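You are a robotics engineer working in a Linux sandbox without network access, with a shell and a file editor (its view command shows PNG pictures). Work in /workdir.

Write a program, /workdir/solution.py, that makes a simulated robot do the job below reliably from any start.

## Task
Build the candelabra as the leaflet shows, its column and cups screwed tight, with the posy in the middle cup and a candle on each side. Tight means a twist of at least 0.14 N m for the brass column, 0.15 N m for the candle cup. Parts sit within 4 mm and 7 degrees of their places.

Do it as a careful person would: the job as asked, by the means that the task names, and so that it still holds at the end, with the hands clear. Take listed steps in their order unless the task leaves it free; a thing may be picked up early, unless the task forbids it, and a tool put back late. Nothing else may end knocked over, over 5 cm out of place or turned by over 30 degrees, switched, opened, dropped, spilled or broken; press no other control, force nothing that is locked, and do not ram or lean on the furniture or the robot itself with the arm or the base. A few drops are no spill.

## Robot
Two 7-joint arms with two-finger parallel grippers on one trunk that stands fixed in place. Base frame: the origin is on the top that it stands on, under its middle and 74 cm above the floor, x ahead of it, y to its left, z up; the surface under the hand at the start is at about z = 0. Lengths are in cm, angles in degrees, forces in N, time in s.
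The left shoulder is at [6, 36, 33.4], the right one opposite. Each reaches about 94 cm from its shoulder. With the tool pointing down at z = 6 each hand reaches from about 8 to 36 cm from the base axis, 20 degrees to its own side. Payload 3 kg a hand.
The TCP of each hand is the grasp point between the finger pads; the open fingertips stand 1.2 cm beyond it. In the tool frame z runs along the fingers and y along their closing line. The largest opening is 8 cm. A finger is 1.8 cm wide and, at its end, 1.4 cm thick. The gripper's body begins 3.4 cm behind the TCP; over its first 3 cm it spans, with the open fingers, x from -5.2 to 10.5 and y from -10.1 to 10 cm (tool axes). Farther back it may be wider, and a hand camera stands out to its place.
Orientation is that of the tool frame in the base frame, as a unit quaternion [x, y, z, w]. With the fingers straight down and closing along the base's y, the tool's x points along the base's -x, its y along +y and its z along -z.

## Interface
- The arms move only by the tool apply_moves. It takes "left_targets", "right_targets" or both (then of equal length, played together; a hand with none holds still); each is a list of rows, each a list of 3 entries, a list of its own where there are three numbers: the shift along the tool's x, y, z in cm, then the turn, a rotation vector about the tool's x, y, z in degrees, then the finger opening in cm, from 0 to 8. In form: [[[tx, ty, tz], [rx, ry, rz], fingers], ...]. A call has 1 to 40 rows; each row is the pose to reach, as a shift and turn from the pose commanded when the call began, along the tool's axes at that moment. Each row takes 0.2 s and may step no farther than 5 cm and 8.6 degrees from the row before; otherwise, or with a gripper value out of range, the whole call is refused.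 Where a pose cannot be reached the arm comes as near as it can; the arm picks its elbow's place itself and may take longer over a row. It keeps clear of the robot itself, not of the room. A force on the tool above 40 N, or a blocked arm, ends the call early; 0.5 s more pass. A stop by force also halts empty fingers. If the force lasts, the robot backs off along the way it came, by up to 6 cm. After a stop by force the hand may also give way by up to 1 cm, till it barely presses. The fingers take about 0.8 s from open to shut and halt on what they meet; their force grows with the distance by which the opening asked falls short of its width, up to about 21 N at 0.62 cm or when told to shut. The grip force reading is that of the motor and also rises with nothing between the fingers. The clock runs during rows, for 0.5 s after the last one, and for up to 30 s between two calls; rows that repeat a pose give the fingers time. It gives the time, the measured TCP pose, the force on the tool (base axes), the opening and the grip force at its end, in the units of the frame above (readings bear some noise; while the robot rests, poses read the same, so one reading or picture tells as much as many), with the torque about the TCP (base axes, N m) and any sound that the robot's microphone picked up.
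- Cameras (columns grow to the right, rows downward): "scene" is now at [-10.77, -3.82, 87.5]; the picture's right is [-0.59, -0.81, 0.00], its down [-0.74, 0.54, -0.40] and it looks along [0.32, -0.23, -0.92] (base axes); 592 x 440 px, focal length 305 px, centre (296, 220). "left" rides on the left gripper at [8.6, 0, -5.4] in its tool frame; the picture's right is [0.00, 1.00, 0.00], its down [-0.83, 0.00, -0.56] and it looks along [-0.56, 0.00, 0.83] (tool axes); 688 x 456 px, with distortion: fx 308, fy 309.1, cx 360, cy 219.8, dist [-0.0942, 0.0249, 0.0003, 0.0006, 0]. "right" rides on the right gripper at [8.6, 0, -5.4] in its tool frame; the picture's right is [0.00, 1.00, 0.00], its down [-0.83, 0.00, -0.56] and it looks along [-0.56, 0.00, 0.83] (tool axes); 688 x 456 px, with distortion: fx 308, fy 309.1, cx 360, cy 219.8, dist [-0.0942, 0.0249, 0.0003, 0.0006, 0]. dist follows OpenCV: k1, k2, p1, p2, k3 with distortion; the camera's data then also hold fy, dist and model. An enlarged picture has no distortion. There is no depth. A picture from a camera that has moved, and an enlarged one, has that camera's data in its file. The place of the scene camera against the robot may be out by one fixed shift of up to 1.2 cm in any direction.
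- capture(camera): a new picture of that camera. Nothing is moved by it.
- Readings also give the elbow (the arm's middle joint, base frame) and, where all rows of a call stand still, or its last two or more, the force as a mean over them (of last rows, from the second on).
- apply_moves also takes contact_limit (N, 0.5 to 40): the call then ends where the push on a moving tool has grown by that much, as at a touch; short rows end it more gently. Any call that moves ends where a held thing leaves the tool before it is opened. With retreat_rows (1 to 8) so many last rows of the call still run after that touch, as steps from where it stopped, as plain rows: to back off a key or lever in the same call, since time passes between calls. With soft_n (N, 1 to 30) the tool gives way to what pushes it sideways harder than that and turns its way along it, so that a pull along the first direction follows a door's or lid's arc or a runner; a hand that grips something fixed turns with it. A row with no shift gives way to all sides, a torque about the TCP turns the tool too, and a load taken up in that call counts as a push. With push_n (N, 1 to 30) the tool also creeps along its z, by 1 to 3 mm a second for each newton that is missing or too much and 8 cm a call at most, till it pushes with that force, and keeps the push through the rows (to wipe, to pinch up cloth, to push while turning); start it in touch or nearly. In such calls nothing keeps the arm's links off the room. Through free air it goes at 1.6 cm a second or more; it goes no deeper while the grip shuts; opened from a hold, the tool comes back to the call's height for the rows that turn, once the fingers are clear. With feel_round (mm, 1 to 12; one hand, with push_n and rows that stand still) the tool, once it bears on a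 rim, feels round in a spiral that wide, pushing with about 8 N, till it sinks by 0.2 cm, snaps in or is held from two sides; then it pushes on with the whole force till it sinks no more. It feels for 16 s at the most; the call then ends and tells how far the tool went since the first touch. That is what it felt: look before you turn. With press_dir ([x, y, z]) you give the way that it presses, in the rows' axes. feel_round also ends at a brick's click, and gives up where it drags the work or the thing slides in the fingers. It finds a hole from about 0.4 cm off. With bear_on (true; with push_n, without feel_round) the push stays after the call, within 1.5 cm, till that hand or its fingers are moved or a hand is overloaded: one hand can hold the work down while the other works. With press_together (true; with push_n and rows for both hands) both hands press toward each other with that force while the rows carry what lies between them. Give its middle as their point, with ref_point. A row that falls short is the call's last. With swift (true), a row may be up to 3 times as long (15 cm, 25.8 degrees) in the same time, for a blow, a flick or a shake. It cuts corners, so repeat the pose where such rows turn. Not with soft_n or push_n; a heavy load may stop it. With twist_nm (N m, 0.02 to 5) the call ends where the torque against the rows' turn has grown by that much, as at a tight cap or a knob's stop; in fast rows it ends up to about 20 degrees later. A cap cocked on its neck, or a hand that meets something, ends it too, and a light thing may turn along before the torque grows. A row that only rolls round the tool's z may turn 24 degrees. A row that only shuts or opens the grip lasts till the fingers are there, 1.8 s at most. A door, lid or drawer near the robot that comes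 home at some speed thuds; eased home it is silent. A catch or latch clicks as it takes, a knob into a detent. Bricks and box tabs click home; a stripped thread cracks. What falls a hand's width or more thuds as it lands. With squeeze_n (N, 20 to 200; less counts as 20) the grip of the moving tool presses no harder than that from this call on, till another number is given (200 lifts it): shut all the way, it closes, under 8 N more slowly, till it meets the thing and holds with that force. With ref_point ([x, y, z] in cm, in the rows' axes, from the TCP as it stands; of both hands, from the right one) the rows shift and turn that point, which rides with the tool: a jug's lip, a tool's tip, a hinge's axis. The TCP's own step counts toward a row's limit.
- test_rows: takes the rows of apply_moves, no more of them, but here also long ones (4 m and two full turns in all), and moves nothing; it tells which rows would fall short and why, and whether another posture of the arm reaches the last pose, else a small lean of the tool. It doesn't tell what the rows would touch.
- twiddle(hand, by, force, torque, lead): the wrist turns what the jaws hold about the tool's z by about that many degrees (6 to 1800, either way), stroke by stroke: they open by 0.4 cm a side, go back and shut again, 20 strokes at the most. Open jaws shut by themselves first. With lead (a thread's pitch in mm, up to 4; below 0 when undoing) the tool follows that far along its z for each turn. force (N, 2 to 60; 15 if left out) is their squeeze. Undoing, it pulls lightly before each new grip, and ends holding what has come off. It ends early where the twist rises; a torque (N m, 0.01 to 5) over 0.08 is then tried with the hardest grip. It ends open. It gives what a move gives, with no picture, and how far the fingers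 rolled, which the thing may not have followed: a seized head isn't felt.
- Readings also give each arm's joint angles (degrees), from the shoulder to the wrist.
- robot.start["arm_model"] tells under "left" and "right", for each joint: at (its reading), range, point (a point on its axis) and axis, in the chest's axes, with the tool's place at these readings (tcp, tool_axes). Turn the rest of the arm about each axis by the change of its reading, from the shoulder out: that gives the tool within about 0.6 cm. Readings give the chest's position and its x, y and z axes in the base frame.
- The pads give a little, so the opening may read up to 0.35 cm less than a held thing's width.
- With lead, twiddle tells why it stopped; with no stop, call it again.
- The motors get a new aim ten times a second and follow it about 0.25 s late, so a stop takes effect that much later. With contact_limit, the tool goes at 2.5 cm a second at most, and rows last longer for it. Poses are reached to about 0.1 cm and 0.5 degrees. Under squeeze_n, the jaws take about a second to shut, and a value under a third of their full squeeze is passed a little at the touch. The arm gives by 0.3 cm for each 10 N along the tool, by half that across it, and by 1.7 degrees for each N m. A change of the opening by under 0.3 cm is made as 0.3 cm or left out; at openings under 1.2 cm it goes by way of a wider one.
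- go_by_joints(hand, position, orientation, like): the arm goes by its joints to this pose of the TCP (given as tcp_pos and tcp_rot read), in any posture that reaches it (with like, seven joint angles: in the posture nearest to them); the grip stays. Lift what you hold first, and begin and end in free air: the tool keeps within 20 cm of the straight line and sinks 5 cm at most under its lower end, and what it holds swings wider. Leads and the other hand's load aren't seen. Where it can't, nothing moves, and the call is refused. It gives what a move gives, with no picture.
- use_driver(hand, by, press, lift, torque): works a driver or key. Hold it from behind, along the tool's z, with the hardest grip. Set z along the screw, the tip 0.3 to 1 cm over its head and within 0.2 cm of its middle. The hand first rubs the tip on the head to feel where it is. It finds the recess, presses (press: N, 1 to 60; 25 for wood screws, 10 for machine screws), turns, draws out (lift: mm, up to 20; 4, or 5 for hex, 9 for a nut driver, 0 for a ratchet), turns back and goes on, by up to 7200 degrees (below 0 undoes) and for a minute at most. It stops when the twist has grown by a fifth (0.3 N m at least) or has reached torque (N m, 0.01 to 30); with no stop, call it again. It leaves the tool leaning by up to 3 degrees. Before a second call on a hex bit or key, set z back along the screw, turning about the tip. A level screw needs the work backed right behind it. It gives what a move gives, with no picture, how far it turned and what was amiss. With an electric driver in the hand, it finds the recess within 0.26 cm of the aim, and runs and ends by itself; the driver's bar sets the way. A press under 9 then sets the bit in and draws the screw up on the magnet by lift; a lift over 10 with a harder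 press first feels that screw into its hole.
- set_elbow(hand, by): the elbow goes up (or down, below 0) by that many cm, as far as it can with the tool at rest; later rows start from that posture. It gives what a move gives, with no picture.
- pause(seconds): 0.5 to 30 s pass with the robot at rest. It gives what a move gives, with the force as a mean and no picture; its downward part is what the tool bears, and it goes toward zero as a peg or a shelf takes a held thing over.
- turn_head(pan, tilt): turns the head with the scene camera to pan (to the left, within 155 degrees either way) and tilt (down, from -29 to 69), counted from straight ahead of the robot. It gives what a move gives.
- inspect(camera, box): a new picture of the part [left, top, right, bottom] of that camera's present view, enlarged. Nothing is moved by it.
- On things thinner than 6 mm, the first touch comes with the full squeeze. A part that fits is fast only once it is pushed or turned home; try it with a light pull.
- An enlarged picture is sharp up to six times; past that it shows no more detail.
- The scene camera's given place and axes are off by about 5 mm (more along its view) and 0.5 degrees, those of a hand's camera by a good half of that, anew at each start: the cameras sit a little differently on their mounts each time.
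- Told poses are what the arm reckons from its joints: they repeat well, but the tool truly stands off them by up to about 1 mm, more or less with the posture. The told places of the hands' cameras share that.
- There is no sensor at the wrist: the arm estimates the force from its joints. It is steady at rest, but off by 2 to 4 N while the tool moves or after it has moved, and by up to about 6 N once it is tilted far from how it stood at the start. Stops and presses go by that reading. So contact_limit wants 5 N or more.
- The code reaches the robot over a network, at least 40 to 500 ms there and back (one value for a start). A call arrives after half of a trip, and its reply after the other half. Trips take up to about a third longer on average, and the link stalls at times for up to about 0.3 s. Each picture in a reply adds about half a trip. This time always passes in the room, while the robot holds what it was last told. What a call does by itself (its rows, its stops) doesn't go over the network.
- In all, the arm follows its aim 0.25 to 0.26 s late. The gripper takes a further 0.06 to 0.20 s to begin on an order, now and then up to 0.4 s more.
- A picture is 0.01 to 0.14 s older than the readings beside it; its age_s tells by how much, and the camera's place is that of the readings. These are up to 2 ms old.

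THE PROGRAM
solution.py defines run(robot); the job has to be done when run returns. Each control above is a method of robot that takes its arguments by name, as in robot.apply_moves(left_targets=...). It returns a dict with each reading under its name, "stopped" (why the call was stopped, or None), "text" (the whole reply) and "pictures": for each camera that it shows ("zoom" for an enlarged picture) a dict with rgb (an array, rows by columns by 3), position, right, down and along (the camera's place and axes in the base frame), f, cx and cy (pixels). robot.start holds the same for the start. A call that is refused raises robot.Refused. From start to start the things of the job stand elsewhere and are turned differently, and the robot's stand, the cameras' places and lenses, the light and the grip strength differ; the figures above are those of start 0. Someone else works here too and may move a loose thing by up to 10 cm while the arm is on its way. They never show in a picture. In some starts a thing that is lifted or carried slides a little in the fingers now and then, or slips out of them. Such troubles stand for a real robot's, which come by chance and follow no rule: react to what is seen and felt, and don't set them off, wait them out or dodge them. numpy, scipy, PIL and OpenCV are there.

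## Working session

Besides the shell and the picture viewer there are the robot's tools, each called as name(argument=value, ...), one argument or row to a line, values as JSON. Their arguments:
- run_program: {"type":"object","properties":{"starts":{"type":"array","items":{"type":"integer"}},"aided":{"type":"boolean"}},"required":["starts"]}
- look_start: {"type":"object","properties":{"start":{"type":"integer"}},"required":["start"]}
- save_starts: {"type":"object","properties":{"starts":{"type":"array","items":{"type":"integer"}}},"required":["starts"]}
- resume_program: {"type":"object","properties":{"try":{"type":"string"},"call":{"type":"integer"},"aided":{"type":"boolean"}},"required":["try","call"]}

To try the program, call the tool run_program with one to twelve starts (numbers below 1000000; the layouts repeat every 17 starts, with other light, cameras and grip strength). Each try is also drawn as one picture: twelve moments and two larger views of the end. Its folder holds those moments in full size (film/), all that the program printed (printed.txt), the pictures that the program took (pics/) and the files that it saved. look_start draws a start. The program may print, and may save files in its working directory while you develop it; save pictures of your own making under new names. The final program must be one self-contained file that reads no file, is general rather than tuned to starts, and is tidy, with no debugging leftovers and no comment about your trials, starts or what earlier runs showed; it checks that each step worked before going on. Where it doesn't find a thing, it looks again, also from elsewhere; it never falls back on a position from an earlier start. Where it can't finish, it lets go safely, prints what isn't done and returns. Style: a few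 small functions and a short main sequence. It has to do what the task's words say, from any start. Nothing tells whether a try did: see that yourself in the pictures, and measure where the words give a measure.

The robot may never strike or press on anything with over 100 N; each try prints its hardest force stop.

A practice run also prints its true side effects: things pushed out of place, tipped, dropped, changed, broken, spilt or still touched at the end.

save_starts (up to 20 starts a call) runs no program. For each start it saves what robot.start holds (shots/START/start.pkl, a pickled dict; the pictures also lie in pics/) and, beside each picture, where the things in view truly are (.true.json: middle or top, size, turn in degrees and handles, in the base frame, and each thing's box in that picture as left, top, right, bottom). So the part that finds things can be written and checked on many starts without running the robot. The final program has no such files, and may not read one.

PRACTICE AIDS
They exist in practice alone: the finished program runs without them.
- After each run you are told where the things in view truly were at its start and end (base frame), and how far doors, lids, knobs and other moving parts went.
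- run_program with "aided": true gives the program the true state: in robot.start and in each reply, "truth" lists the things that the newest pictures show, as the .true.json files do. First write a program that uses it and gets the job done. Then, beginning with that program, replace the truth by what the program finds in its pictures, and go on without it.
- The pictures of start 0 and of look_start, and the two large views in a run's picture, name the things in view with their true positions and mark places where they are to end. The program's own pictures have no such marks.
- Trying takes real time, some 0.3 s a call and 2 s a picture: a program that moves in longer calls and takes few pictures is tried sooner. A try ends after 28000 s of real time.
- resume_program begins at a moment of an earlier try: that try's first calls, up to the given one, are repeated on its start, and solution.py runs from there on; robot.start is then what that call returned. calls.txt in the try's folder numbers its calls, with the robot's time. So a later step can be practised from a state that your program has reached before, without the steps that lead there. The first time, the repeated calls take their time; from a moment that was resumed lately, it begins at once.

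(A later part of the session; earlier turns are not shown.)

```bash
cd /workdir && cat src/f_plan.py src/g_look.py src/i_scene.py
```

```text
# ---------------------------------------------------------------- planning

MAST = np.array([(-0.4, 0, z, 2.2) for z in range(11, 80, 2)] + [(-6, 0, 88, 11)])
MAST_FOOT = lathe([(5.2, 0), (5.2, 3.5), (4.4, 3.6), (4.4, 5.5), (2.8, 5.6), (2.8, 8.7)]) + [
    block(18.6, 4.5, 2)[0] + (-1.8, 0, 8.7)]


def base_balls(arm):
    """Balls that fill the arm's base, with the berth that the robot keeps from it."""
    return np.array([(0, 0, 3, 9.8), (0, 0, 7, 9.8), (0, 0, 11.5, 9.8), (-8, -3, 2, 7.5), (-8, 3, 2, 7.5),
                     (0, 0, 19, 7.0), (0, 0, 26, 7.2), (0, 0, 33.4, 9.0)]) + np.r_[arm.chain.shoulder[:2], 0, 0]


def arm_balls(arm, q):
    """Balls that fill the arm and its hand in the posture q."""
    hand = hand_balls(arm.gap)
    shoulder = carry(shift(*arm.chain.shoulder) @ turn('z', q[0]), np.array([(0, -6.5, 0), (0, 6.5, 0)]))
    return np.vstack([np.column_stack([arm.chain.balls(q), Chain.RADII + 1]), base_balls(arm),
                      np.column_stack([shoulder, [8.0, 8.0]]),
                      np.column_stack([carry(arm.chain.frames(q)[2], hand[:, :3]), hand[:, 3]])])


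def rest_posture(arm, spot):
    """A high posture in which the arm, with its wide shoulder, is out of the way of work at the spot."""
    away = spot[:2] - arm.chain.shoulder[:2]
    swung = 90 if norm(away) > 34 else (arm.side * bearing(away) + 20) % 180 - 20
    return np.array([arm.side * min(swung, 140), -38, 0, 135, 0, 92, -45.0])


def gap_to(balls, middles, radii):
    """The gap between each of the balls (middles, radii) and the nearest of the given ones, up to 8."""
    gaps = np.full(middles.shape[:-1], 8.0)
    if middles.size:
        points = middles.reshape(-1, 3)
        outside = norm(balls[:, :3] - balls[:, :3].clip(points.min(0), points.max(0))) - balls[:, 3]
        square = (middles ** 2).sum(-1)
        for ball in balls[outside < 8 + radii.max()]:
            apart = np.sqrt(abs(square - middles @ (2 * ball[:3]) + ball[:3] @ ball[:3]))
            gaps = np.minimum(gaps, apart - ball[3] - radii)
    return gaps


def least(costs, groups, count):
    """The indices of the so many least costs in each group."""
    order = np.lexsort([costs, groups])
    return order[np.arange(len(order)) - np.searchsorted(groups[order], groups[order]) < count]


@dataclass(eq=False)
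class Plan:
    cost: float
    option: int
    poses: np.ndarray
    joints: np.ndarray
    opening: float
    steadying: tuple = None  # the cup that the other hand is to hold, and that hand's plan


class Space:
    """What one arm has to keep clear of. Ease is clearance in units of the least that each piece needs.

    Without an opening, the hand is taken as it is now, with its load.
    """

    def __init__(self, arm, obstacles, opening=None, margin=0.0, other=None):
        self.arm, self.chain = arm, arm.chain
        self.tree = cKDTree(obstacles, balanced_tree=False, compact_nodes=True)
        self.opening = arm.gap if opening is None else opening
        self.balls = hand_balls(self.opening)
        self.need = np.interp(-self.balls[:, 2], [1, 3, 6, 15], [0.12, 0.3, 0.45, 1.0]) + margin
        if opening is None and arm.load:
            load = thinned(arm.load.cloud, 1.2)
            self.balls = np.vstack([self.balls, np.column_stack([load, np.full(len(load), 0.3)])])
            self.need = np.r_[self.need, np.full(len(load), 0.2 + margin)]
        self.robot = np.vstack([MAST, arm_balls(arm.other, arm.other.joints if other is None else other)])
        self.base, self.margin = base_balls(arm) - (0, 0, 0, 0.9), margin

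    def room(self, middles, radii):
        nearest = self.tree.query(middles, eps=0.02, distance_upper_bound=12)[0]
        return np.minimum(nearest, middles[..., 2]) - radii

    def hand_ease(self, poses):
        middles, radii = carry(poses, self.balls[:, :3]), self.balls[:, 3]
        body = gap_to(np.vstack([self.robot, self.base]), middles, radii) / (1.0 + self.margin)
        return np.minimum(self.room(middles, radii) / self.need, body).min(-1)

    def link_ease(self, q):
        middles, radii = self.chain.balls(q), Chain.RADII
        own = gap_to(self.base, middles[..., 5:, :], radii[5:]).min(-1)
        others = np.minimum(self.room(middles[..., 4:, :], radii[4:]).min(-1),
                            gap_to(self.robot, middles, radii).min(-1))
        return np.minimum(own / 1.0, others / (1.3 + self.margin))

    def ease(self, q):
        return np.minimum(self.hand_ease(self.chain.frames(q)[2]), self.link_ease(q))

    def strain(self, q):
        """How awkward postures are: near their limits, stretched, with the wrist turned over or the elbow low."""
        near = (np.array([1, 1, 1, 1, 1, 1, 0.7]) * 6 / (self.chain.slack(q) + 2)).sum(1)
        elbow = self.chain.balls(q)[:, 2:4, 2].mean(1)
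        return near + 2 * ramp(-q[:, 3], -55, -30) + 2 * ramp(-q[:, 5], -5, 20) + 2 * ramp(-elbow, -58, -20)

    def plans(self, options, costs=0.0, groups=None):
        """For each group of options the best that can be done. An option is a row of tool poses joined by straight
        moves, the tightest one first. Gives {group: Plan}."""
        groups = np.zeros(len(options), int) if groups is None else groups
        ease = self.hand_ease(options[:, 0])
        ease[ease >= 1] = self.hand_ease(options[ease >= 1]).min(1)
        costs = costs + 2.5 / np.clip(ease, 0.5, 8)
        clear = np.flatnonzero(ease >= 1)
        index, q = self.chain.solve(options[clear, 0], 8.0)
        if not len(q):
            return {}
        index = clear[index]
        cost = costs[index] + self.strain(q) + 0.001 * abs(q - self.arm.joints).sum(1)
        cost += 3.0 / np.clip(self.link_ease(q), 0.05, 5)
        best = least(cost, index, 4)
        best = best[least(cost[best], groups[index[best]], max(16, 200 // (groups.max() + 1)))]
        index, cost, path, good = index[best], cost[best], [q[best]], np.ones(len(best), bool)
        for step in range(1, options.shape[1]):
            q, miss = self.chain.follow(path[-1], options[index, step])
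            good &= (miss < 0.1) & (abs(q - path[-1]).max(1) < 60)
            cost += 0.7 * self.strain(q) / (options.shape[1] - 1)
            path.append(q)
        path = np.stack(path, 1)
        good &= self.link_ease(path).min(1) >= 1
        return {groups[index[k]]: Plan(cost[k], index[k], options[index[k]], path[k], self.opening)
                for k in np.argsort(-cost) if good[k]}

    def exits(self, q):
        """Rows of postures that lead from q into the open: upward, or back along the fingers and then upward."""
        def moved(q, by):
            for _ in range(3):
                q = self.chain.follow(q[None], (shift(*by / 3) @ self.chain.frames(q)[2])[None])[0][0]
            return q

        backs = [moved(q, -back * self.chain.frames(q)[2][:3, 2]) for back in (5, 11)]
        return [[q]] + [[q, moved(q, by * UP)] for by in (8, 16, 26)] + [[q, b, moved(b, 14 * UP)] for b in backs]

    def route(self, start, goal):
        """Postures from start to goal between which the joints can go straight, or None."""
        ends = np.minimum(self.ease(np.array([start, goal])) - 0.03, 1.0)

        def clear(way):
            legs = [np.linspace(a, b, 2 + int(abs(b - a).max() / 3)) for a, b in zip(way, way[1:])]
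            q = np.vstack(legs)
            tool = self.chain.frames(q)[2][:, :3, 3]
            need = np.minimum(ends[0] + norm(tool - tool[0]) / 15, ends[1] + norm(tool - tool[-1]) / 15).clip(None, 1)
            return (self.ease(q[::4]) >= need[::4]).all() and (self.ease(q) >= need).all()

        starts, goals = self.exits(start), self.exits(goal)
        pairs = sorted(itertools.product(range(len(starts)), repeat=2), key=sum)
        for i, j in pairs:
            if clear(starts[i] + goals[j][::-1]):
                return starts[i] + goals[j][::-1]
        for attempt in range(400):
            i, j = pairs[RANDOM.integers(len(pairs))]
            via = (starts[i][-1] + goals[j][-1]) / 2 + RANDOM.normal(0, 12 + attempt / 8, 7)
            way = starts[i] + [via.clip(self.chain.low + 4, self.chain.high - 4)] + goals[j][::-1]
            if clear(way):
                return way


def hop(arm, goal):
    """Go straight by the joints, in pieces short enough for the arm to keep to the posture asked."""
    count = math.ceil((abs(goal - arm.joints) / [45, 35, 45, 45, 50, 50, 85]).max())
    for q in np.linspace(arm.joints, goal, count + 1)[1:]:
        try:
            stop = arm.swing(q)
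        except Failed as why:
            trace('refused', arm.name, arm.joints.round(), q.round(), arm.other.joints.round(), why)
            stop = arm.through(arm.chain.frames(np.linspace(arm.joints, q, 40))[2][1:])
        if stop or norm(between(arm.measured, arm.chain.frames(q)[2])[:3]) > 1.5:
            raise Failed(f'the {arm.name} arm was held up on its way: {stop or "out of reach"}')


def go(arm, goal, obstacles):
    """Bring the arm to the posture along a clear route, with the widest berth that can be had."""
    for margin in (1.5, 0.8, 0.2):
        route = Space(arm, obstacles, margin=margin).route(arm.joints, goal)
        if route:
            for q in route[1:]:
                hop(arm, q)
            return
    raise Failed(f'no clear way for the {arm.name} arm')


# ---------------------------------------------------------------- finding things

def lattice(*axes):
    return np.stack(np.meshgrid(*axes, indexing='ij'), -1).reshape(-1, len(axes))


HEADINGS = np.arange(0, 360, 15.0)
FIXTURES = np.vstack([filled(MAST_FOOT), lattice([68.0], np.arange(-90, 90, 2), np.arange(20, 90, 2)),
                      lattice(np.arange(-30, 70, 2), [-88.0, 88.0], np.arange(0, 90, 2))])
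UNSEEN = np.vstack([lattice(np.arange(-20, 70, 2), np.arange(-90, 90, 2), [28.0]), FIXTURES])
LOOKOUTS = [(56, 18, 20), (33, 4, 0), (14, 15, 0), (37, 36, 0), (18, 60, 0)]  # x, y, tilt toward the robot


def hide_robot(picture, rig, arm):
    """Mark the pixels in which the arms and the mast may show."""
    own = np.column_stack([arm.chain.balls(arm.joints), Chain.RADII])
    balls = np.vstack([MAST, own, arm_balls(arm.other, arm.other.joints)[:10]]
                      + [base_balls(a) - (0, 0, 0, 1.5) for a in rig.arms])
    rows, columns = picture.covered.shape
    rays = unit(picture.ray(lattice(np.arange(0, rows, 4), np.arange(0, columns, 4))[:, ::-1] + 1.5))
    middles = balls[:, :3] - picture.pose[:3, 3]
    along = rays @ middles.T
    hit = ((along > balls[:, 3]) & ((middles ** 2).sum(1) - along ** 2 < balls[:, 3] ** 2)).any(1)
    picture.paint([piece for piece in MAST_FOOT if picture.depth(piece).min() > 1], picture.covered)
    picture.covered |= np.kron(hit.reshape(-(-rows // 4), -1), np.ones((4, 4), np.uint8))[:rows, :columns]


def rest(arm, obstacles, spot=np.zeros(2)):
    q = rest_posture(arm, spot)
    if abs(q - arm.joints).max() > 22:
        go(arm, q, obstacles)


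def overview(rig, height):
    """Pictures straight down on the whole work top from both hands."""
    pictures = []
    for arm in rig.arms:
        rest(arm.other, UNSEEN)
        for x, y, tilt in LOOKOUTS:
            poses = shift(x, arm.side * y, height) @ turn('y', tilt) @ tool_down(HEADINGS, 30) @ shift(*-MOUNT[:3, 3])
            plans = Space(arm, UNSEEN, margin=1.0).plans(poses[:, None], 1.5 * abs(np.sin(np.radians(HEADINGS))))
            if plans:
                go(arm, plans[0].joints[0], UNSEEN)
                pictures.append(arm.picture())
                hide_robot(pictures[-1], rig, arm)
    dump_survey(pictures)  # DEV
    return pictures


# ---------------------------------------------------------------- the work top

LEVELS = {FOOT: 0.0, COLUMN: BOSS_Z, BRANCH: BOSS_Z + COLUMN.height - PEG}
LEVELS[SEAT_TOP], LEVELS[DISH] = LEVELS[BRANCH], LEVELS[BRANCH] + SEAT_Z
LEVELS[CUP] = LEVELS[DISH] + 0.25
LEVELS[CANDLE] = LEVELS[POSY] = LEVELS[CUP] + CUP_FLOOR
LEFT, MIDDLE, RIGHT = -ARM_X, 0.0, ARM_X
STEPS = [(FOOT, MIDDLE), (COLUMN, MIDDLE), (BRANCH, MIDDLE), (DISH, MIDDLE), (DISH, LEFT), (DISH, RIGHT),
         (CUP, LEFT), (CUP, RIGHT), (CUP, MIDDLE), (POSY, MIDDLE), (CANDLE, LEFT), (CANDLE, RIGHT)]


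@dataclass(eq=False)
class Scene:
    """What is known of the top. site: the candelabra's place, with x along the branch; built: its steps so far."""
    rig: Rig
    clutter: np.ndarray = None
    stands: list = ()
    loose: list = ()
    built: list = ()
    site: np.ndarray = None
    held: 'Move' = None  # the move whose thing is in a hand
    misses: tuple = ()  # the arms and grips with which the present step has failed
    slack: tuple = ()  # the steps whose part is on its thread, but was not felt to get tight

    def place(self, step):
        return Thing(step[0], self.site @ shift(step[1], 0, LEVELS[step[0]]))

    def note(self, x, point):
        """Correct the site by a point that was seen on the upright line through the stud at x."""
        if x:
            self.site = self.site @ turn('z', bearing(carry(inv(self.site), point[None])[0] / x))
        else:
            self.site = shift(*(point - self.site[:3, 3])[:2]) @ self.site

    @property
    def due(self):
        return [step for step in STEPS if step not in self.built]

    @property
    def things(self):
        return [*self.stands, *self.loose, *map(self.place, self.built)]

    def obstacles(self, without=None):
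        return np.vstack([FIXTURES, self.clutter] + [thing.cloud for thing in self.things if thing is not without])


def find_site(scene, hulls, pictures):
    """Find anew where the foot stands and how the branch is turned."""
    foot, quality = search(FOOT, scene.site, pictures, [0.3, 0.3, 0, 0, 0, 0])
    if quality < 0.35:
        foot = next(iter(find([FOOT], hulls, pictures, scene.stands)), Thing(FOOT, foot)).pose
    scene.site = shift(*foot[:2, 3]) @ turn('z', bearing(scene.site[:, 0]))
    if (BRANCH, MIDDLE) in scene.built:
        sites = scene.site @ turn('z', np.arange(-90, 90, 2))
        scene.site = max(sites, key=lambda site: colour_share(Thing(BRANCH, site @ shift(z=LEVELS[BRANCH])), pictures))


def still_there(scene, step, pictures):
    """Whether a built part is seen in its place. Those that are held by a thread, or lie under one, are trusted."""
    if step[0] not in (DISH, CANDLE, POSY) or step[0] is DISH and (CUP, step[1]) in scene.built:
        return True
    pose = refine(step[0], scene.place(step).pose, pictures, [0.3, 0.3, 0.2, 2, 2, 0])[0]
    trace('there', step[0].name, step[1], colour_share(Thing(step[0], pose), pictures))
    return colour_share(Thing(step[0], pose), pictures) > 0.5


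def survey(scene, height=50):
    """Look over the whole top and note where everything is."""
    pictures = overview(scene.rig, height)
    hulls = colour_hulls(pictures)
    scene.stands, scene.loose = find(STANDS, hulls, pictures, []), []
    if scene.built:
        find_site(scene, hulls, pictures)
        scene.built = [step for step in scene.built if still_there(scene, step, pictures)]
    wanted = [shape for shape, _ in scene.due]
    if scene.held:
        wanted.remove(scene.held.thing.shape)
    for shape in dict.fromkeys(KIT):
        scene.loose += find([shape] * wanted.count(shape), hulls, pictures, scene.things)
    scene.clutter = clutter_in(pictures, scene.things)
    trace('survey', scene.rig.now['t'], [(t.shape.name, *t.middle.round(1).tolist(), round(t.tilt)) for t in scene.loose])
```

```bash
cd /workdir && cat src/j_grips.py
```

```text
# ---------------------------------------------------------------- choosing grips, ways and the site

@dataclass(eq=False)
class Grip:
    pads: np.ndarray  # the tool's pose in the part's frame, were it not drawn back
    back: float
    width: float
    cost: float = 0.0
    fits: bool = False  # whether the part can be put in its place with it

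    @property
    def pose(self):
        return self.pads @ shift(z=-self.back)


def grips(z, width, leans, back=0.0, cost=0.0, fits=False, spin=0):
    """Grips across the part's axis at the height z, with the fingers leaning either way from that axis."""
    return [Grip(shift(z=z) @ tool_down(spin, lean), back, width, cost + back + abs(lean) / 90, fits)
            for lean in sorted({*leans, *np.negative(leans)})]


GRIPS = {
    FOOT: grips(3.25, 3.0, [0, 10], fits=True),
    COLUMN: grips(6.0, 2.6, [0], fits=True) + grips(5.9, 2.6, [20, 60, 75, 90, 110], 0.2)
    + grips(5.9, 2.6, [42, 52], 0.5) + grips(2.8, 2.6, [65, 90, 120], 0.4, 1.0),
    BRANCH: grips(4.3, 1.8, [0, 15], fits=True) + grips(5.95, 2.4, [0, 20, 50, 65, 80, 95], 0.5, 0.5, True, 90)
    + grips(2.5, 2.5, [60, 75, 90, 105, 120], 0.2, 1.0, spin=90),
    DISH: grips(1.0, 5.2, [0, 15], fits=True) + grips(0.9, 5.2, [0, 25, 35, 45], 0.55, 0.3, True)
    + grips(0.6, 5.2, [135, 145], 0.6),
    CUP: grips(2.5, 2.9, [0], fits=True) + grips(2.3, 2.9, [15, 70, 90, 110], 0.2)
    + grips(2.3, 2.9, [30, 42, 52], 0.55) + grips(1.9, 2.9, [135, 160], 0.5),
    CANDLE: grips(9.6, 2.1, [0, 20, 40], fits=True) + grips(7.5, 2.1, [60, 75, 90, 110], 0.4, 0.3, True),
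    POSY: grips(3.9, 2.1, [62, 75, 85, 95], 0.4, fits=True) + grips(3.5, 2.1, [52, 115], 0.55, 1.0),
}
STEADYING = grips(2.4, 2.9, [45, 60, 75, 90], 0.3)  # round an outer cup
ROLLS = {COLUMN: 45, DISH: 30, CUP: 45}  # how far a part is turned either way over its place
HOVER, RISE, SPARE = 6.0, 4.0, 1.2


def keys_for(scene, grips):
    return list(itertools.product(scene.rig.arms, grips))


def spun(thing):
    """The poses in which the thing looks as it does now."""
    return thing.pose @ turn('z', HEADINGS if thing.shape.round else [0, 180])


def round_grips(tools, rise):
    """The poses that go with each grip: itself, half drawn back, drawn back and raised."""
    return [tools, tools @ shift(z=-HOVER / 2), tools @ shift(z=-HOVER), shift(z=rise) @ tools]


def ways(keys, poses, obstacles, rise, roll=0, other=None):
    """How a part can be taken from one of the poses or left there: {(arm, grip): Plan} for the keys that work.

    roll: how far the part has to turn either way. other: the other arm's posture, if it is not at rest.
    """
    found = {}
    for arm, width in dict.fromkeys((arm, grip.width) for arm, grip in keys):
        some = [grip for user, grip in keys if user is arm and grip.width == width]
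        parts, held = np.tile(poses, (len(some), 1, 1)), np.repeat([grip.pose for grip in some], len(poses), 0)
        path = round_grips(parts @ held, rise)
        path += [parts @ turn('z', share * roll) @ held for share in (0.5, 1, 0.5, 0, -0.5, -1) if roll]
        posture = rest_posture(arm.other, poses[0, :3, 3]) if other is None else other
        costs = 4 * abs(path[0][:, 2, 1]) + 1.5 * (abs(parts[:, 2, 2] - 0.97) < 0.02)
        plans = Space(arm, obstacles, width + SPARE, other=posture).plans(
            np.stack(path, 1), costs, np.arange(len(parts)) // len(poses))
        found.update({(arm, some[group]): plan for group, plan in plans.items()})
    return found


def tight_ways(scene, thing, arm, rise, skew):
    """Fingertip grips, varied at random toward the most room. They meet the thing askew by up to so many degrees."""
    some, back = GRIPS[thing.shape], 0.65
    space = Space(arm, scene.obstacles(), max(grip.width for grip in some) + 0.7 + skew / 13, margin=-0.06,
                  other=rest_posture(arm.other, thing.middle))
    which, u = np.repeat(np.arange(len(some)), 100), RANDOM.uniform(-1, 1, (100 * len(some), 4))
    for spread in (0.4, 0.25, 0.15, 0.08, 0.04):
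        spin = 200 * u[:, 0] if thing.shape.round else 180 * (u[:, 0] > 0)
        pads = np.array([grip.pads for grip in some])[which] @ turn('y', 12 * u[:, 1]) @ shift(0.25 * u[:, 2])
        tools = thing.pose @ turn('z', spin) @ pads
        tools[:, :3, :3] = (turn('z', skew * u[:, 3]) @ tools)[:, :3, :3]
        options = np.stack(round_grips(tools @ shift(z=-back), rise), 1)
        ease = space.hand_ease(options[:, 0])
        ease[ease > 0] = space.hand_ease(options[ease > 0]).min(1)
        best = least(-ease, which, 5)
        groups, which, u = which[best], np.repeat(which[best], 8), np.repeat(u[best], 8, 0)
        u = (u + RANDOM.normal(0, spread, u.shape) * [0.15, 1, 1, 1] * (np.arange(len(u)) % 8 > 0)[:, None]).clip(-1, 1)
    return {(arm, Grip(pads[best[plan.option]], back, some[group].width)): plan
            for group, plan in space.plans(options[best], 0.0, groups).items()}


def ways_out(scene, thing):
    """The ways to take a loose thing; the plain ones if there are any."""
    rise = 2.8 if thing.shape in (BRANCH, CANDLE) and thing.tilt < 30 and thing.pose[2, 3] > 0.4 else 0.7
    found = ways(keys_for(scene, GRIPS[thing.shape]), spun(thing), scene.obstacles(), rise)
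    for skew in (0, 15, 30) if 45 < thing.tilt < 135 else (0,):
        found = found or {key: plan for arm in scene.rig.arms
                          for key, plan in tight_ways(scene, thing, arm, rise, skew).items()}
    return found


def ways_in(scene, step, obstacles):
    """The ways to put a part in its place. For the middle cup, the other hand has to steady the branch."""
    shape, place = step[0], scene.place(step)
    keys = keys_for(scene, [grip for grip in GRIPS[shape] if grip.fits])
    poses = spun(place)
    if step != (CUP, MIDDLE):
        return ways(keys, poses, obstacles, RISE, ROLLS.get(shape, 0))
    found, spins = {}, turn('z', np.r_[-45:46:15, 135:226:15])
    for cup in (scene.place((CUP, LEFT)), scene.place((CUP, RIGHT))):
        for (helper, _), hold in ways(keys_for(scene, STEADYING), cup.pose @ spins, obstacles, 0.5).items():
            mine = [key for key in keys if key[0] is helper.other]
            for key, plan in ways(mine, poses, obstacles, RISE, ROLLS[CUP], other=hold.joints[0]).items():
                plan.cost, plan.steadying = plan.cost + hold.cost, (cup, hold)
                found[key] = min(plan, found.get(key, plan), key=lambda p: p.cost)
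    return found


def open_spots(obstacles, count):
    """Spots on the bare top with the most room round them."""
    spots = lattice(np.arange(10, 44, 1.5), np.arange(-66, 66, 1.5))
    low = cKDTree(obstacles[:, :2]).query(spots)[0]
    tall = cKDTree(obstacles[obstacles[:, 2] > 5, :2]).query(spots)[0]
    score = np.minimum(low, 8) + 0.5 * np.minimum(tall, norm(abs(spots) - [6, 36]) - 10).clip(None, 14)
    score -= 0.03 * norm(spots - [26, 0])
    for _ in range(count):
        spot = spots[np.argmax(score)]
        score[norm(spots - spot) < 8] = -np.inf
        yield spot


def stations(shape, obstacles, upright):
    """Places where the shape can be put down for a new grip, each as the poses that lead to the same rest."""
    tree = cKDTree(obstacles[:, :2])
    for spot in open_spots(obstacles, 6):
        if upright:
            slants = [turn('y', slant) for slant in ((0, 12, -12) if shape is CUP else (0,))]
            options = [np.vstack([shift(*spot) @ turn('z', HEADINGS) @ slant @ shape.rested(0) for slant in slants])]
        else:
            laid = [Thing(shape, shift(*spot) @ turn('z', way) @ shape.rested(shape.lying)) for way in range(0, 360, 45)]
            options = map(spun, laid)
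        for poses in options:
            if tree.query(carry(poses[0], shape.cloud[::3])[:, :2])[0].min() > 1.0:
                yield shift(z=0.3) @ poses


@dataclass(eq=False)
class Move:
    cost: float
    thing: Thing
    arm: Arm
    grip: Grip
    take: Plan
    leave: Plan
    step: tuple = None  # none if the thing is only put down for a new grip


def moves(thing, here, there, step=None):
    """The moves between two places, given the ways at each."""
    return [Move(plan.cost + there[key].cost + key[1].cost, thing, *key, plan, there[key], step)
            for key, plan in here.items() if key in there]


def cheapest(options):
    return min(options, key=lambda option: option.cost)


def regrip(scene, thing, here, there):
    """A move to a station from which the thing can go to its place, or else to one with more ways than it has."""
    shape, obstacles, found, roomy = thing.shape, scene.obstacles(thing), [], []
    for upright in [True] * (shape in (COLUMN, CUP, DISH)) + [False] * (shape is not FOOT):
        for poses in stations(shape, obstacles, upright):
            first = moves(thing, here, ways(list(here), poses, obstacles, 2.0))
            onward = ways(keys_for(scene, GRIPS[shape]), shift(z=-0.3) @ poses, obstacles, 1.0) if first else {}
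            if moves(thing, onward, there):
                found.append(cheapest(first))
                found[-1].cost += cheapest(moves(thing, onward, there)).cost
            elif first and not upright:
                roomy.append(cheapest(first))
                roomy[-1].cost -= 0.3 * len(onward)
            if len(found) > 2 or len(roomy) > 12:
                break
        if found:
            return found
    return roomy


def lay_aside(scene):
    """A move that puts the held thing anywhere on the bare top."""
    held, obstacles = scene.held, scene.obstacles()
    here = {(held.arm, held.grip): held.take}
    for upright in (True, False):
        for poses in stations(held.thing.shape, obstacles, upright):
            for move in moves(held.thing, here, ways(list(here), poses, obstacles, 2.0)):
                return move
    raise Failed(f'no room for the {held.thing.shape.name}')


def next_move(scene):
    """The best move toward the next step; the candles may go before the posy."""
    held, steps = scene.held, scene.due[:2 if scene.due[0][0] is POSY else 1]
    if held and all(step[0] is not held.thing.shape for step in steps):
        return lay_aside(scene)
    for step in steps:
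        things = [thing for thing in ([held.thing] if held else scene.loose) if thing.shape is step[0]]
        there = ways_in(scene, step, scene.obstacles(things[0] if len(things) == 1 else None))
        there = {key: plan for key, plan in there.items() if scene.misses.count(key) < 2} or there
        heres = {thing: {(held.arm, held.grip): held.take} if held else ways_out(scene, thing)
                 for thing in things if there}
        for key, plan in itertools.chain(*(here.items() for here in heres.values())):
            plan.cost += sum(1.0 * (miss[0] is key[0]) + 2.0 * (miss == key) for miss in scene.misses)
        options = [move for thing, here in heres.items() for move in moves(thing, here, there, step)]
        for thing, here in heres.items():
            options = options or (regrip(scene, thing, here, there) if here else [])
        if options:
            return cheapest(options)
    name = scene.due[0][0].name
    raise Failed(f'no way to bring a {name} to its place' if things else f'no {name} is seen')


def promising_sites(scene, foot):
    """Places and headings for the candelabra, the roomiest first; the foot is best left where it stands."""
    obstacles = scene.obstacles(foot)
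    spots = lattice(np.arange(10, 44, 1.5), np.arange(-48, 48, 1.5))
    bare = (cKDTree(obstacles[:, :2]).query(spots)[0] > 6.2) & (norm(spots - foot.middle[:2]) > 3)
    spots = np.vstack([foot.middle[:2], spots[bare]])
    sites = np.array([shift(*spot) @ turn('z', HEADINGS[:12]) for spot in spots]).reshape(-1, 4, 4)
    studs = carry(sites, np.array([(x, 0, 0) for x in (MIDDLE, LEFT, RIGHT)]))[..., :2]
    tall = np.minimum(cKDTree(np.vstack([obstacles[obstacles[:, 2] > 16, :2], [(1.5, 0)]])).query(studs)[0],
                      norm(abs(studs) - [6, 36]) - 16)
    score = tall.min(1).clip(None, 13) + 0.15 * tall.clip(None, 22).sum(1) + 3 * (np.arange(len(sites)) < 12)
    for thing in scene.loose:
        if thing.shape not in (FOOT, COLUMN, BRANCH):
            score += 0.3 * norm(studs - thing.middle[:2]).min(1).clip(None, 15)
    for _ in range(12):
        best = np.argmax(score)
        yield sites[best]
        score -= 2 * (norm(studs - studs[best]).max(1) < 6)
        score[best] = -np.inf


def rehearse(scene):
    """How many steps can be planned from the scene on; none if a cup can't be screwed on."""
    for count, step in enumerate(STEPS):
        if step[0] is CUP and not ways_in(scene, step, replace(scene, loose=[], built=STEPS[:count]).obstacles()):
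            return 0
    if scene.held:
        spot = next(open_spots(scene.obstacles(), 1))
        scene.loose, scene.held = [*scene.loose, Thing(scene.held.thing.shape, shift(*spot))], None
    while scene.due:
        try:
            move = next_move(scene)
        except Failed as why:
            trace('   rehearsal:', why)
            break
        scene.loose = [thing for thing in scene.loose if thing is not move.thing]
        scene.built = [*scene.built, move.step or next(step for step in scene.due if step[0] is move.thing.shape)]
    return len(scene.built)


def choose_site(scene):
    """Settle where the candelabra is built: at the first site where all steps can be planned."""
    foot = next((thing for thing in scene.loose if thing.shape is FOOT), None)
    if foot is None:
        raise Failed('no foot is seen')
    tried = []
    for site in promising_sites(scene, foot):
        stays = norm(site[:2, 3] - foot.middle[:2]) < 0.1
        loose = [thing for thing in scene.loose if not (stays and thing is foot)]
        trial = replace(scene, site=site, loose=loose, built=STEPS[:int(stays)])
        tried.append((rehearse(replace(trial)), -len(tried), trial))
        trace('site', site[:2, 3].round(1), round(bearing(site[:, 0])), 'stays' * int(stays), tried[-1][0])
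        if tried[-1][0] == len(STEPS) or sum(count > 0 for count, *_ in tried) > 2:
            break
    best = max(tried)[2]
    scene.site, scene.loose, scene.built = best.site, best.loose, best.built
```

```bash
cd /workdir && cat src/d_see.py src/h_find.py; cat dev/mock.py
```

```text
# ---------------------------------------------------------------- pictures

def ramp(v, low, high):
    return np.clip((v - low) / (high - low), 0, 1)


class Picture:
    """A picture with its camera's pose and lens; covered marks what the robot itself hides."""

    def __init__(self, data, pose, cast=(0.0, 0.0)):
        self.pose, self.rgb = pose, np.asarray(data['rgb'], np.float32)
        self.focal = np.array([data['f'], data.get('fy', data['f'])])
        self.middle = np.array([data['cx'], data['cy']])
        self.dist = np.array(data.get('dist', np.zeros(5)), float)
        self.size = np.array(self.rgb.shape[1::-1])
        self.covered = np.zeros(self.rgb.shape[:2], np.uint8)
        log = np.log(cv2.GaussianBlur(self.rgb, (0, 0), 0.6) + 6)
        self.red, self.yellow = log[..., 0] - log[..., 1] - cast[0], log[..., 1] - log[..., 2] - cast[1]

    def likeness(self, colour):
        """From 0 to 1: how much each pixel has the colour."""
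        a, b = self.red, self.yellow
        if colour == 'brass':
            return ramp(b - 1.5 * a, 0.08, 0.25) * ramp(a, -0.06, 0.02)
        if colour == 'tape':
            return ramp(-a, 0.08, 0.16) * ramp(b, 0.1, 0.3)
        if colour == 'wax':
            return ramp(a - 0.5 * b, 0.2, 0.32) * ramp(b - 0.4 * a, -0.05, 0.08)
        if colour == 'wood':
            bare = ramp(a + b, 0.3, 0.45) * ramp(-abs(b - 1.5 * a + 0.02), -0.15, -0.09)
            return np.minimum(bare + 0.7 * self.likeness('brass') + 0.7 * self.likeness('wax'), 1)
        if colour == 'flower':
            others = self.likeness('table') + self.likeness('wood') + self.likeness('brass') + self.likeness('wax')
            return cv2.morphologyEx(1 - np.minimum(others, 1), cv2.MORPH_OPEN, np.ones((3, 3)))
        return ramp(-a - b, 0.1, 0.18) * ramp(-a, -0.08, 0)

    def depth(self, points):
        return (points - self.pose[:3, 3]) @ self.pose[:3, 2]

    def project(self, points):
        p = (points - self.pose[:3, 3]) @ self.pose[:3, :3]
        xy = p[..., :2] / np.maximum(p[..., 2:], 0.5)
        r = np.minimum((xy * xy).sum(-1, keepdims=True), 3.0)
        k1, k2, p1, p2 = self.dist[:4]
        xy = xy * (1 + k1 * r + k2 * r * r + 2 * (xy @ [p2, p1])[..., None].clip(-0.01, 0.01)) + r * [p2, p1]
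        return xy * self.focal + self.middle

    def ray(self, pixels):
        K = np.array([[self.focal[0], 0, self.middle[0]], [0, self.focal[1], self.middle[1]], [0, 0, 1]])
        xy = cv2.undistortPoints(np.array(pixels, float).reshape(-1, 1, 2), K, self.dist)[:, 0]
        return np.column_stack([xy, np.ones(len(xy))]) @ self.pose[:3, :3].T

    def on_level(self, pixels, z):
        rays = self.ray(pixels)
        return self.pose[:3, 3] + rays * ((z - self.pose[2, 3]) / np.minimum(rays[:, 2], -0.02))[:, None]

    def shows(self, pixels, border=2):
        inside = ((pixels >= border) & (pixels < self.size - border - 1)).all(-1)
        return inside & (lookup(self.covered, pixels) == 0)

    def paint(self, pieces, mask=None):
        mask = np.zeros_like(self.covered) if mask is None else mask
        for piece in pieces:
            hull = cv2.convexHull(np.round(self.project(piece).clip(-2e4, 2e4) * 16).astype(np.int32))
            cv2.fillConvexPoly(mask, hull, 1, shift=4)
        return mask


def lookup(image, pixels):
    u = np.round(pixels).astype(int)
    return image[u[..., 1].clip(0, image.shape[0] - 1), u[..., 0].clip(0, image.shape[1] - 1)]


def sample(image, pixels):
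    u = pixels.astype(np.float32)
    return cv2.remap(image, u[..., 0], u[..., 1], cv2.INTER_LINEAR, borderMode=cv2.BORDER_REPLICATE)


def edges_of(shape, pose, picture):
    """Points of the shape's outline and of its facing rings, with their normals in the picture."""
    pieces = [carry(pose, piece) for piece in shape.pieces]
    mask = picture.paint(pieces)
    step = min(0.15, np.ptp(shape.body[:, 0]) / 20) * picture.focal[0] / picture.depth(pose[:3, 3]) + 1
    points, normals = [], []

    def walk(loop):
        d = np.diff(picture.project(loop), axis=0)
        length = np.r_[0, np.cumsum(norm(d) + 1e-6)]
        s = np.arange(step / 2, length[-1], step)
        k = np.searchsorted(length, s) - 1
        t = ((s - length[k]) / (length[k + 1] - length[k]))[:, None]
        return loop[k] * (1 - t) + loop[k + 1] * t, unit(d[k, ::-1] * [1, -1])

    for piece in pieces:
        hull = cv2.convexHull(picture.project(piece).astype(np.float32), returnPoints=False)[:, 0]
        p, n = walk(piece[np.append(hull, hull[0])])
        outside = lookup(mask, picture.project(p) + 2.5 * n) == 0
        points.append(p[outside])
        normals.append(n[outside])
    eye = carry(inv(pose), picture.pose[None, :3, 3])[0]
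    for x, radius, z, facing in shape.rings:
        if unit(eye - (x, 0, z))[2] * facing > 0.2:
            loop = carry(pose, circle(radius, z) + (x, 0, 0))
            p, n = walk(np.vstack([loop, loop[:1]]))
            points.append(p)
            normals.append(n)
    points, normals = np.vstack(points), np.vstack(normals)
    u, blooms = picture.project(points), picture.paint([carry(pose, piece * [1.2, 1.2, 1]) for piece in shape.blooms])
    seen = picture.shows(u, 4) & (lookup(blooms, u) == 0)
    return points[seen], normals[seen]


def edge_strength(picture, pixels, normals, offsets):
    """How sharply the colour changes across each edge point, at the offsets (pixels) along its normal."""
    lines = pixels[:, None] + offsets[..., None] * normals[:, None]
    along = normals[:, None, ::-1] * [1, -1]
    across = 0.8 * normals[:, None]
    change = sum(sample(picture.rgb, lines + t * along + across) - sample(picture.rgb, lines + t * along - across)
                 for t in (-1.5, 0, 1.5)) / 3
    return norm(change) / (sample(picture.rgb, lines).mean(-1) + 40)


def align(views, spread, reach):
    """The change of some parameters that lays model edges on picture edges, and the share of them that fit.

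    views: (picture, pixels, normals, pixels per cm, d(offset along the normal) / d(parameter)).
    spread: how far each parameter may be out. reach: how far (cm) the edges are searched.
    """
    t = np.linspace(-reach, reach, 81)
    strength = np.vstack([edge_strength(picture, u, n, scale[:, None] * t) for picture, u, n, scale, _ in views])
    J = np.vstack([slope / scale[:, None] for _, _, _, scale, slope in views]) * spread
    pixel = 1 / np.concatenate([view[3] for view in views])
    rows, worth = np.arange(len(J)), strength / (strength + 0.15)
    worth = worth - worth.mean(1, keepdims=True)
    x, random = np.zeros(len(spread)), np.random.default_rng(0)
    for width in (1.0, 0.5, 0.25, 0.12):
        smooth = ndimage.gaussian_filter1d(worth, 2.5 * width, axis=1)
        tries = np.vstack([x, x + width * random.uniform(-2, 2, (500, len(x)))])
        score = smooth[rows, np.round((tries @ J.T / reach + 1) * 40).astype(int).clip(0, 80)].mean(1)
        x = tries[np.argmax(score - 0.002 * (tries ** 2).sum(1))]
    for width in (3.0, 2.0, 1.5):
        gate = width * np.maximum(pixel, 0.015)
        k = np.argmax(strength * np.exp(-0.5 * ((t - (J @ x)[:, None]) / gate[:, None]) ** 2), axis=1).clip(3, 77)
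        for _ in range(2):
            k = k + np.argmax(strength[rows[:, None], k[:, None] + [-1, 0, 1]], axis=1) - 1
        a, b, c = strength[rows[:, None], k[:, None] + [-1, 0, 1]].T
        found = t[k] + (t[1] - t[0]) * (0.5 * (a - c) / np.minimum(a - 2 * b + c, -1e-6)).clip(-1, 1)
        for _ in range(3):
            weight = ramp(b, 0.04, 0.25) / (1 + (2 * (found - J @ x) / gate) ** 2) ** 2 / (2 * gate) ** 2
            x = np.linalg.solve((J.T * weight) @ J + np.eye(len(x)), (J.T * weight) @ found)
    return x * spread, np.mean((abs(found - J @ x) < gate) & (b > 0.08))


def linearise(picture, points, normals, moved, count):
    """One entry of align's views; moved(x) gives the points after the parameters changed by x."""
    u = picture.project(points)
    slope = [((picture.project(moved(0.01 * e)) - u) * normals).sum(1) / 0.01 for e in np.eye(count)]
    return picture, u, normals, picture.focal[0] / picture.depth(points), np.column_stack(slope)


def refine(shape, pose, pictures, spread, axes=np.eye(4), reach=0.9):
    """Fit the shape's pose to the pictures' edges. spread: likely error along and about the given axes."""
    quality = 0.0
    for share in (1.0, 0.4):
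        views = []
        for picture in pictures:
            points, normals = edges_of(shape, pose, picture)
            if len(points) > 15:
                views.append(linearise(picture, points, normals, lambda x: carry(jog(shape, pose, axes, x), points), 6))
        if not views:
            return pose, 0.0
        x, quality = align(views, share * np.array(spread, float), share * reach)
        pose = jog(shape, pose, axes, x) @ pose
    return pose, quality


def jog(shape, pose, axes, x):
    """The motion for a nudge along and about the given axes, laid through the shape's middle."""
    pivot = axes.copy()
    pivot[:3, 3] = (pose @ shift(z=shape.body[:, 2].mean()))[:3, 3]
    return pivot @ nudge(x) @ inv(pivot)


def search(shape, pose, pictures, spread, axes=np.eye(4)):
    """Like refine, but while the fit is poor it is tried again from poses round about."""
    best = refine(shape, pose, pictures, spread, axes)
    for _ in range(24):
        if best[1] < 0.62:
            start = jog(shape, pose, axes, RANDOM.uniform(-1, 1, 6) * spread * [4, 4, 3, 2, 3, 3]) @ pose
            best = max(best, refine(shape, start, pictures, spread, axes), key=lambda fit: fit[1])
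    return best


MOUNT = shift(8.6, 0, -5.4) @ turn('y', -34.2) @ turn('z', 90)


def finger_pieces(gap):
    """Convex pieces, in the tool frame, that cover the fingers."""
    def slab(z, x, inner, outer, s):
        return [(a, s * (gap / 2 + y), z) for a in (-x, x) for y in (inner, outer)]
    return [np.array(slab(*a, s) + slab(*b, s)) for s in (-1, 1) for a, b in (
        ((1.3, 0.98, -0.1, 1.5), (-0.7, 0.98, -0.1, 1.6)), ((-0.5, 1.0, 0.7, 1.7), (-3.6, 1.2, 0.5, 2.8)))]


def pad_edges(gap):
    """Lines in the tool frame where the dark finger pads end: (point, direction along the line)."""
    t = np.linspace(0, 1, 14)[:, None]
    lines = [((0.88, 0.93, -0.5), (0.88, 0.93, 0.8)), ((-0.7, 0.81, -0.59), (0.7, 0.81, -0.59)),
             ((0.88, 0.15, 0.95), (0.88, 0.8, 0.95)), ((-0.88, 0.15, -0.59), (-0.88, 0.7, -0.59))]
    ends = np.array([(np.array(line) + (0, gap / 2, 0)) * (1, s, 1) for line in lines for s in (-1, 1)])
    return np.vstack([a + t * (b - a) for a, b in ends]), np.repeat(ends[:, 1] - ends[:, 0], len(t), axis=0)


def true_mount(pictures, gap):
    """Where a hand camera really sits in the tool frame, from its pictures of the finger pads."""
    points, directions = pad_edges(gap)
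    dark = np.array([(x, s * (gap / 2 + y), z) for s in (-1, 1) for y in (0.15, 0.7)
                     for x, z in ((0.88, 0.7), (0.88, 0.1), (0.6, -0.59), (-0.5, -0.59))])
    light = np.array([(x, s * (gap / 2 + y), z) for s in (-1, 1) for x, y, z in (
        (0.88, 1.15, 0.7), (0.88, 1.15, 0.1), (0.88, 1.15, -0.5), (0.5, 1.0, -0.8), (-0.5, 1.0, -0.8))])
    steps = np.array(list(itertools.product(*[np.arange(-r, r, 0.06) for r in (0.9, 0.9, 1.4)])))
    first = pictures[0]
    first.pose = MOUNT
    grey, moves = np.log(first.rgb.mean(2) + 10), steps[:, None] @ MOUNT[:3, :3].T
    score = sum(sign * lookup(grey, first.project(p - moves)).mean(1) for sign, p in ((1, light), (-1, dark)))
    mount, quality = MOUNT @ shift(*steps[np.argmax(score - 0.01 * norm(steps))]), 0.0
    for reach in (0.3, 0.1):
        views = []
        for picture in pictures:
            picture.pose = mount
            u = picture.project(points)
            seen = picture.shows(u)
            normals = unit((picture.project(points + 0.01 * directions) - u)[:, ::-1] * [1, -1])
            views.append(linearise(picture, points[seen], normals[seen],
                                   lambda x: carry(mount @ inv(nudge(x)) @ inv(mount), points[seen]), 6))
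        x, quality = align(views, np.array([reach / 3] * 3 + [0.25] * 3), reach)
        mount = mount @ nudge(x)
    return mount, quality


CELL = 0.4
FINE = (np.arange(-6, 54, CELL), np.arange(-76, 76, CELL), np.arange(CELL / 2, 13, CELL))
COARSE = (np.arange(-4, 70.0), np.arange(-86, 87.0), np.arange(0.5, 28))


def gather(pictures, maps, grid):
    """For each cell of the grid: the sum of the maps of the pictures that show it, and their number."""
    size = [len(axis) for axis in grid]
    total, count = np.zeros(size + [maps[0].shape[2]], np.float32), np.zeros(size, np.float32)
    for k, x in enumerate(grid[0]):
        cells = lattice([x], *grid[1:]).reshape(*size[1:], 3)
        for picture, image in zip(pictures, maps):
            u = picture.project(cells)
            shown = picture.shows(u)
            total[k] += sample(image, u).reshape(total[k].shape) * shown[..., None]
            count[k] += shown
    return total, count


def colour_hulls(pictures):
    """For each colour: how far the pictures agree that a cell of the fine grid has it."""
    colours = ['brass', 'wax', 'tape', 'wood', 'flower']
    maps = [(255 * np.dstack([picture.likeness(colour) for colour in colours])).astype(np.uint8) for picture in pictures]
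    total, count = gather(pictures, maps, FINE)
    return {colour: (total[..., k] / 255 / np.maximum(count, 1.3)) ** 2 for k, colour in enumerate(colours)}


def cell_of(points):
    index = np.round((points - [axis[0] for axis in FINE]) / CELL).astype(int)
    return tuple(np.moveaxis(index.clip(0, [len(axis) - 1 for axis in FINE]), -1, 0))


def guesses(shape, rest, hulls, count):
    """The poses of one kind of rest that best match the hull of the shape's colour: (score, pose)."""
    random, hull, pose = np.random.default_rng(0), hulls[shape.colour], shape.rested(*rest)
    body = carry(pose, shape.cloud)
    box = random.uniform(body.min(0) - 1.2, body.max(0) + 1.2, (8000, 3))
    beside = cKDTree(body[:, :2]).query(box[:, :2])[0] > 0.45
    shell = box[beside & (cKDTree(body).query(box)[0] < 1.1) & (box[:, 2] > rest[1] + 0.2)]
    heart = body[np.argmin(norm(body - body.mean(0)))]
    strong = np.argwhere(hull[:, :, cell_of(heart)[2]] > 0.3)
    spots = np.column_stack([FINE[0][strong[:, 0]], FINE[1][strong[:, 1]], np.zeros(len(strong))])
    spots = thinned(spots, 0.8 if len(spots) > 4000 else CELL / 2)
    upright = rest[0] % 180 == 0
    yaws = [0.0] if upright and shape.round else np.arange(0, 180 if upright else 360, 10 if shape.round else 4)
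    turned = turn('z', yaws) @ shift(-heart[0], -heart[1])

    def mean(volume, points):
        points = random.permutation(points)[:100]
        return np.array([volume[cell_of(spots[:, None] + carry(T, points))].mean(1) for T in turned])

    score = mean(hull, body) - mean(hull, shell)
    if shape is POSY:
        score *= 1 + 0.7 * mean(hulls['tape'], carry(pose, shape.body))
    found = []
    while len(found) < count and score.size and score.max() > 0.25:
        i, k = np.unravel_index(np.argmax(score), score.shape)
        found.append((score[i, k], shift(*spots[k]) @ turned[i] @ pose))
        score[:, norm(spots - spots[k]) < max(2, np.ptp(body[:, 0]) / 3)] = 0
    return found


def colour_share(thing, pictures):
    """The share of the thing's outline that has its colour. Of the posy, some of the tape has to show."""
    points, values = carry(thing.pose, thing.shape.body[::7]), [[0.0]]
    colour, weight = ('tape', 2.5) if thing.shape is POSY else (thing.shape.colour, 1.0)
    for picture in pictures:
        u, blooms = picture.project(points), picture.paint([carry(thing.pose, piece) for piece in thing.shape.blooms])
        values.append(lookup(picture.likeness(colour), u)[picture.shows(u) & (lookup(blooms, u) == 0)])
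    return min(weight * np.concatenate(values).mean(), 1.0)


def unlikely(thing, rest, known):
    """A forfeit for a rest that doesn't agree with what lies under the thing, or that is rare."""
    under = [other.shape.height for other in known if other.shape in STANDS
             and (abs(carry(inv(other.pose), thing.middle[None])) < other.shape.cloud.max(0))[0, :2].all()]
    agrees = 0 < rest[1] <= under[0] + 0.85 if under else rest[1] == 0
    return 0.2 * (not agrees) + 0.08 * (rest[0] == 180) + 0.2 * (thing.shape is DISH and rest[1] == 0.8)


def candidates(shape, count, hulls, pictures, known):
    """Things of the shape that may be there, fitted to the pictures: (merit, thing)."""
    rough = [(score - unlikely(Thing(shape, pose), rest, known), pose)
             for rest in shape.rests for score, pose in guesses(shape, rest, hulls, count + 3)]
    for score, pose in sorted(rough, key=lambda guess: -guess[0])[:3 + 3 * count]:
        pose, quality = refine(shape, pose, pictures, [0.3, 0.3, 0.05, 0, 0, 3])
        yield 0.7 * quality * colour_share(Thing(shape, pose), pictures) + 0.6 * score, Thing(shape, pose)


def find(wanted, hulls, pictures, known):
    """The wanted shapes, as far as they are seen clear of the known things."""
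    fitted = [fit for shape in dict.fromkeys(wanted)
              for fit in candidates(shape, wanted.count(shape), hulls, pictures, known)]
    found, wanted = [], list(wanted)
    for merit, thing in sorted(fitted, key=lambda fit: -fit[0]):
        thing.merit = merit  # DEV
        ALL.append(thing)  # DEV
        rivals = [other.cloud for other in known + found if other.shape.colour == thing.shape.colour]
        shared = rivals and np.mean(cKDTree(np.vstack(rivals)).query(thing.cloud[::5])[0] < 0.5) > 0.2
        if merit > (0.42 if thing.shape is POSY else 0.55) and thing.shape in wanted and not shared:
            found.append(thing)
            wanted.remove(thing.shape)
            hulls[thing.shape.colour][cell_of(thing.cloud)] = 0
    return found


def unexplained(picture, things):
    """The pixels that show neither the work top, the floor behind the robot, nor one of the things."""
    plain = picture.likeness('table')
    for thing in things:
        inside = cv2.dilate(picture.paint(thing.pieces), np.ones((7, 7))) > 0
        own = 1.0 if thing.shape is POSY else 1 - picture.likeness('flower')
        plain = np.maximum(plain, inside * own)
    behind = picture.on_level(lattice(*map(np.arange, plain.shape))[:, ::-1], 0)[:, 0] < -4
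    return cv2.medianBlur(((plain < 0.4) & ~behind.reshape(plain.shape)).astype(np.uint8), 5).astype(np.float32)


def clutter_in(pictures, things):
    """Points of whatever else stands on the top: the cells that no picture sees through."""
    plain, views = gather(pictures, [1 - unexplained(picture, things)[..., None] for picture in pictures], COARSE)
    free, cells = plain[..., 0] > 0.5, lattice(*COARSE)
    apart = cKDTree(np.vstack([thing.cloud for thing in things])).query(cells, distance_upper_bound=2)[0] > 1.2
    apart &= (norm(cells[:, :2] - [2, 0]) > 8) & (norm(abs(cells[:, :2]) - [6, 36]) > 13)
    solid = ~free & apart.reshape(free.shape) & (COARSE[2] < ceiling(~free[..., 0] & (views[..., 0] > 0))[..., None])
    solid[..., 0] &= ndimage.binary_opening(solid[..., 0] & (views[..., 0] > 0), np.ones((2, 2)))
    for level in range(1, solid.shape[2]):
        below = solid[..., level - 1]
        solid[..., level] &= (views[..., level] > 2) | below | ndimage.binary_dilation(below) & (views[..., level] > 0)
    lumps = ndimage.label(solid)[0]
    solid &= np.bincount(lumps.ravel())[lumps] > 8
    solid = np.maximum.accumulate(solid[..., ::-1], axis=2)[..., ::-1]
    return cells[(solid & ~ndimage.binary_erosion(solid)).ravel()]


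def ceiling(footprints):
    """How high things can be: only the wide leaflets are tall, and they lean back from their front edges."""
    wide = ndimage.binary_opening(footprints, np.ones((15, 15)))
    front = ndimage.minimum_filter1d(np.where(wide.any(0), wide.argmax(0), 99), 7)
    behind = np.arange(len(wide))[:, None] - front
    return np.where(behind < -6, 19, 2 * behind + 1.5)


ALL = []  # DEV
from svs import *
import time,sys
def scene_for(k):
    class R: start=pickle.load(open(f'/workdir/shots/{k}/start.pkl','rb'))
    rig=Rig(R); th,C=scene_of(k)
    for a in rig.arms: rig.now[a.name+'_joint angles']=rest_posture(a,np.zeros(2))*a.chain.sign
    return Scene(rig,C,[t for t in th if t.shape in STANDS],[t for t in th if t.shape not in STANDS],[],None)
def gname(g): 
    return '(lean %.0f z%.1f)'%(np.degrees(np.arctan2(g.pose[2,0],-g.pose[2,2])),g.pose[2,3])
import json,glob
from PIL import Image
from core import _draw as overlay
def pic_of(run,n,i):
    "picture n of a run, taken by arm i, with the calibrated mount"
    d=pickle.load(open(sorted(glob.glob(f'/workdir/runs/{run}/state_*'))[0],'rb')); f=glob.glob(f'/workdir/runs/{run}/pics/{n:03d}_*.json')[0]
    j=json.load(open(f)); j['rgb']=np.array(Image.open(f[:-4]+'png'))[...,:3]
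    C=np.eye(4); C[:3,:3]=np.array([j['right'],j['down'],j['along']]).T; C[:3,3]=j['position']
    return Picture(j,C@inv(MOUNT)@d['arms'][i][0],d['arms'][i][1])
def state_of(run,t):
    f=min(glob.glob(f'/workdir/runs/{run}/state_*'),key=lambda f:abs(float(f.split('state_')[1][:-4])-t))
    k=int(run.split('start')[1])%17
    class R: start=pickle.load(open(f'/workdir/shots/{k}/start.pkl','rb'))
    sc=restored(R,f)
    for a in sc.rig.arms: sc.rig.now[a.name+'_joint angles']=rest_posture(a,np.zeros(2))*a.chain.sign
    return sc
def crop(im,u,r,s):
    x,y=map(int,u); return cv2.resize(im[max(y-r,0):y+r,max(x-r,0):x+r],(2*r*s,2*r*s),interpolation=cv2.INTER_CUBIC)
```

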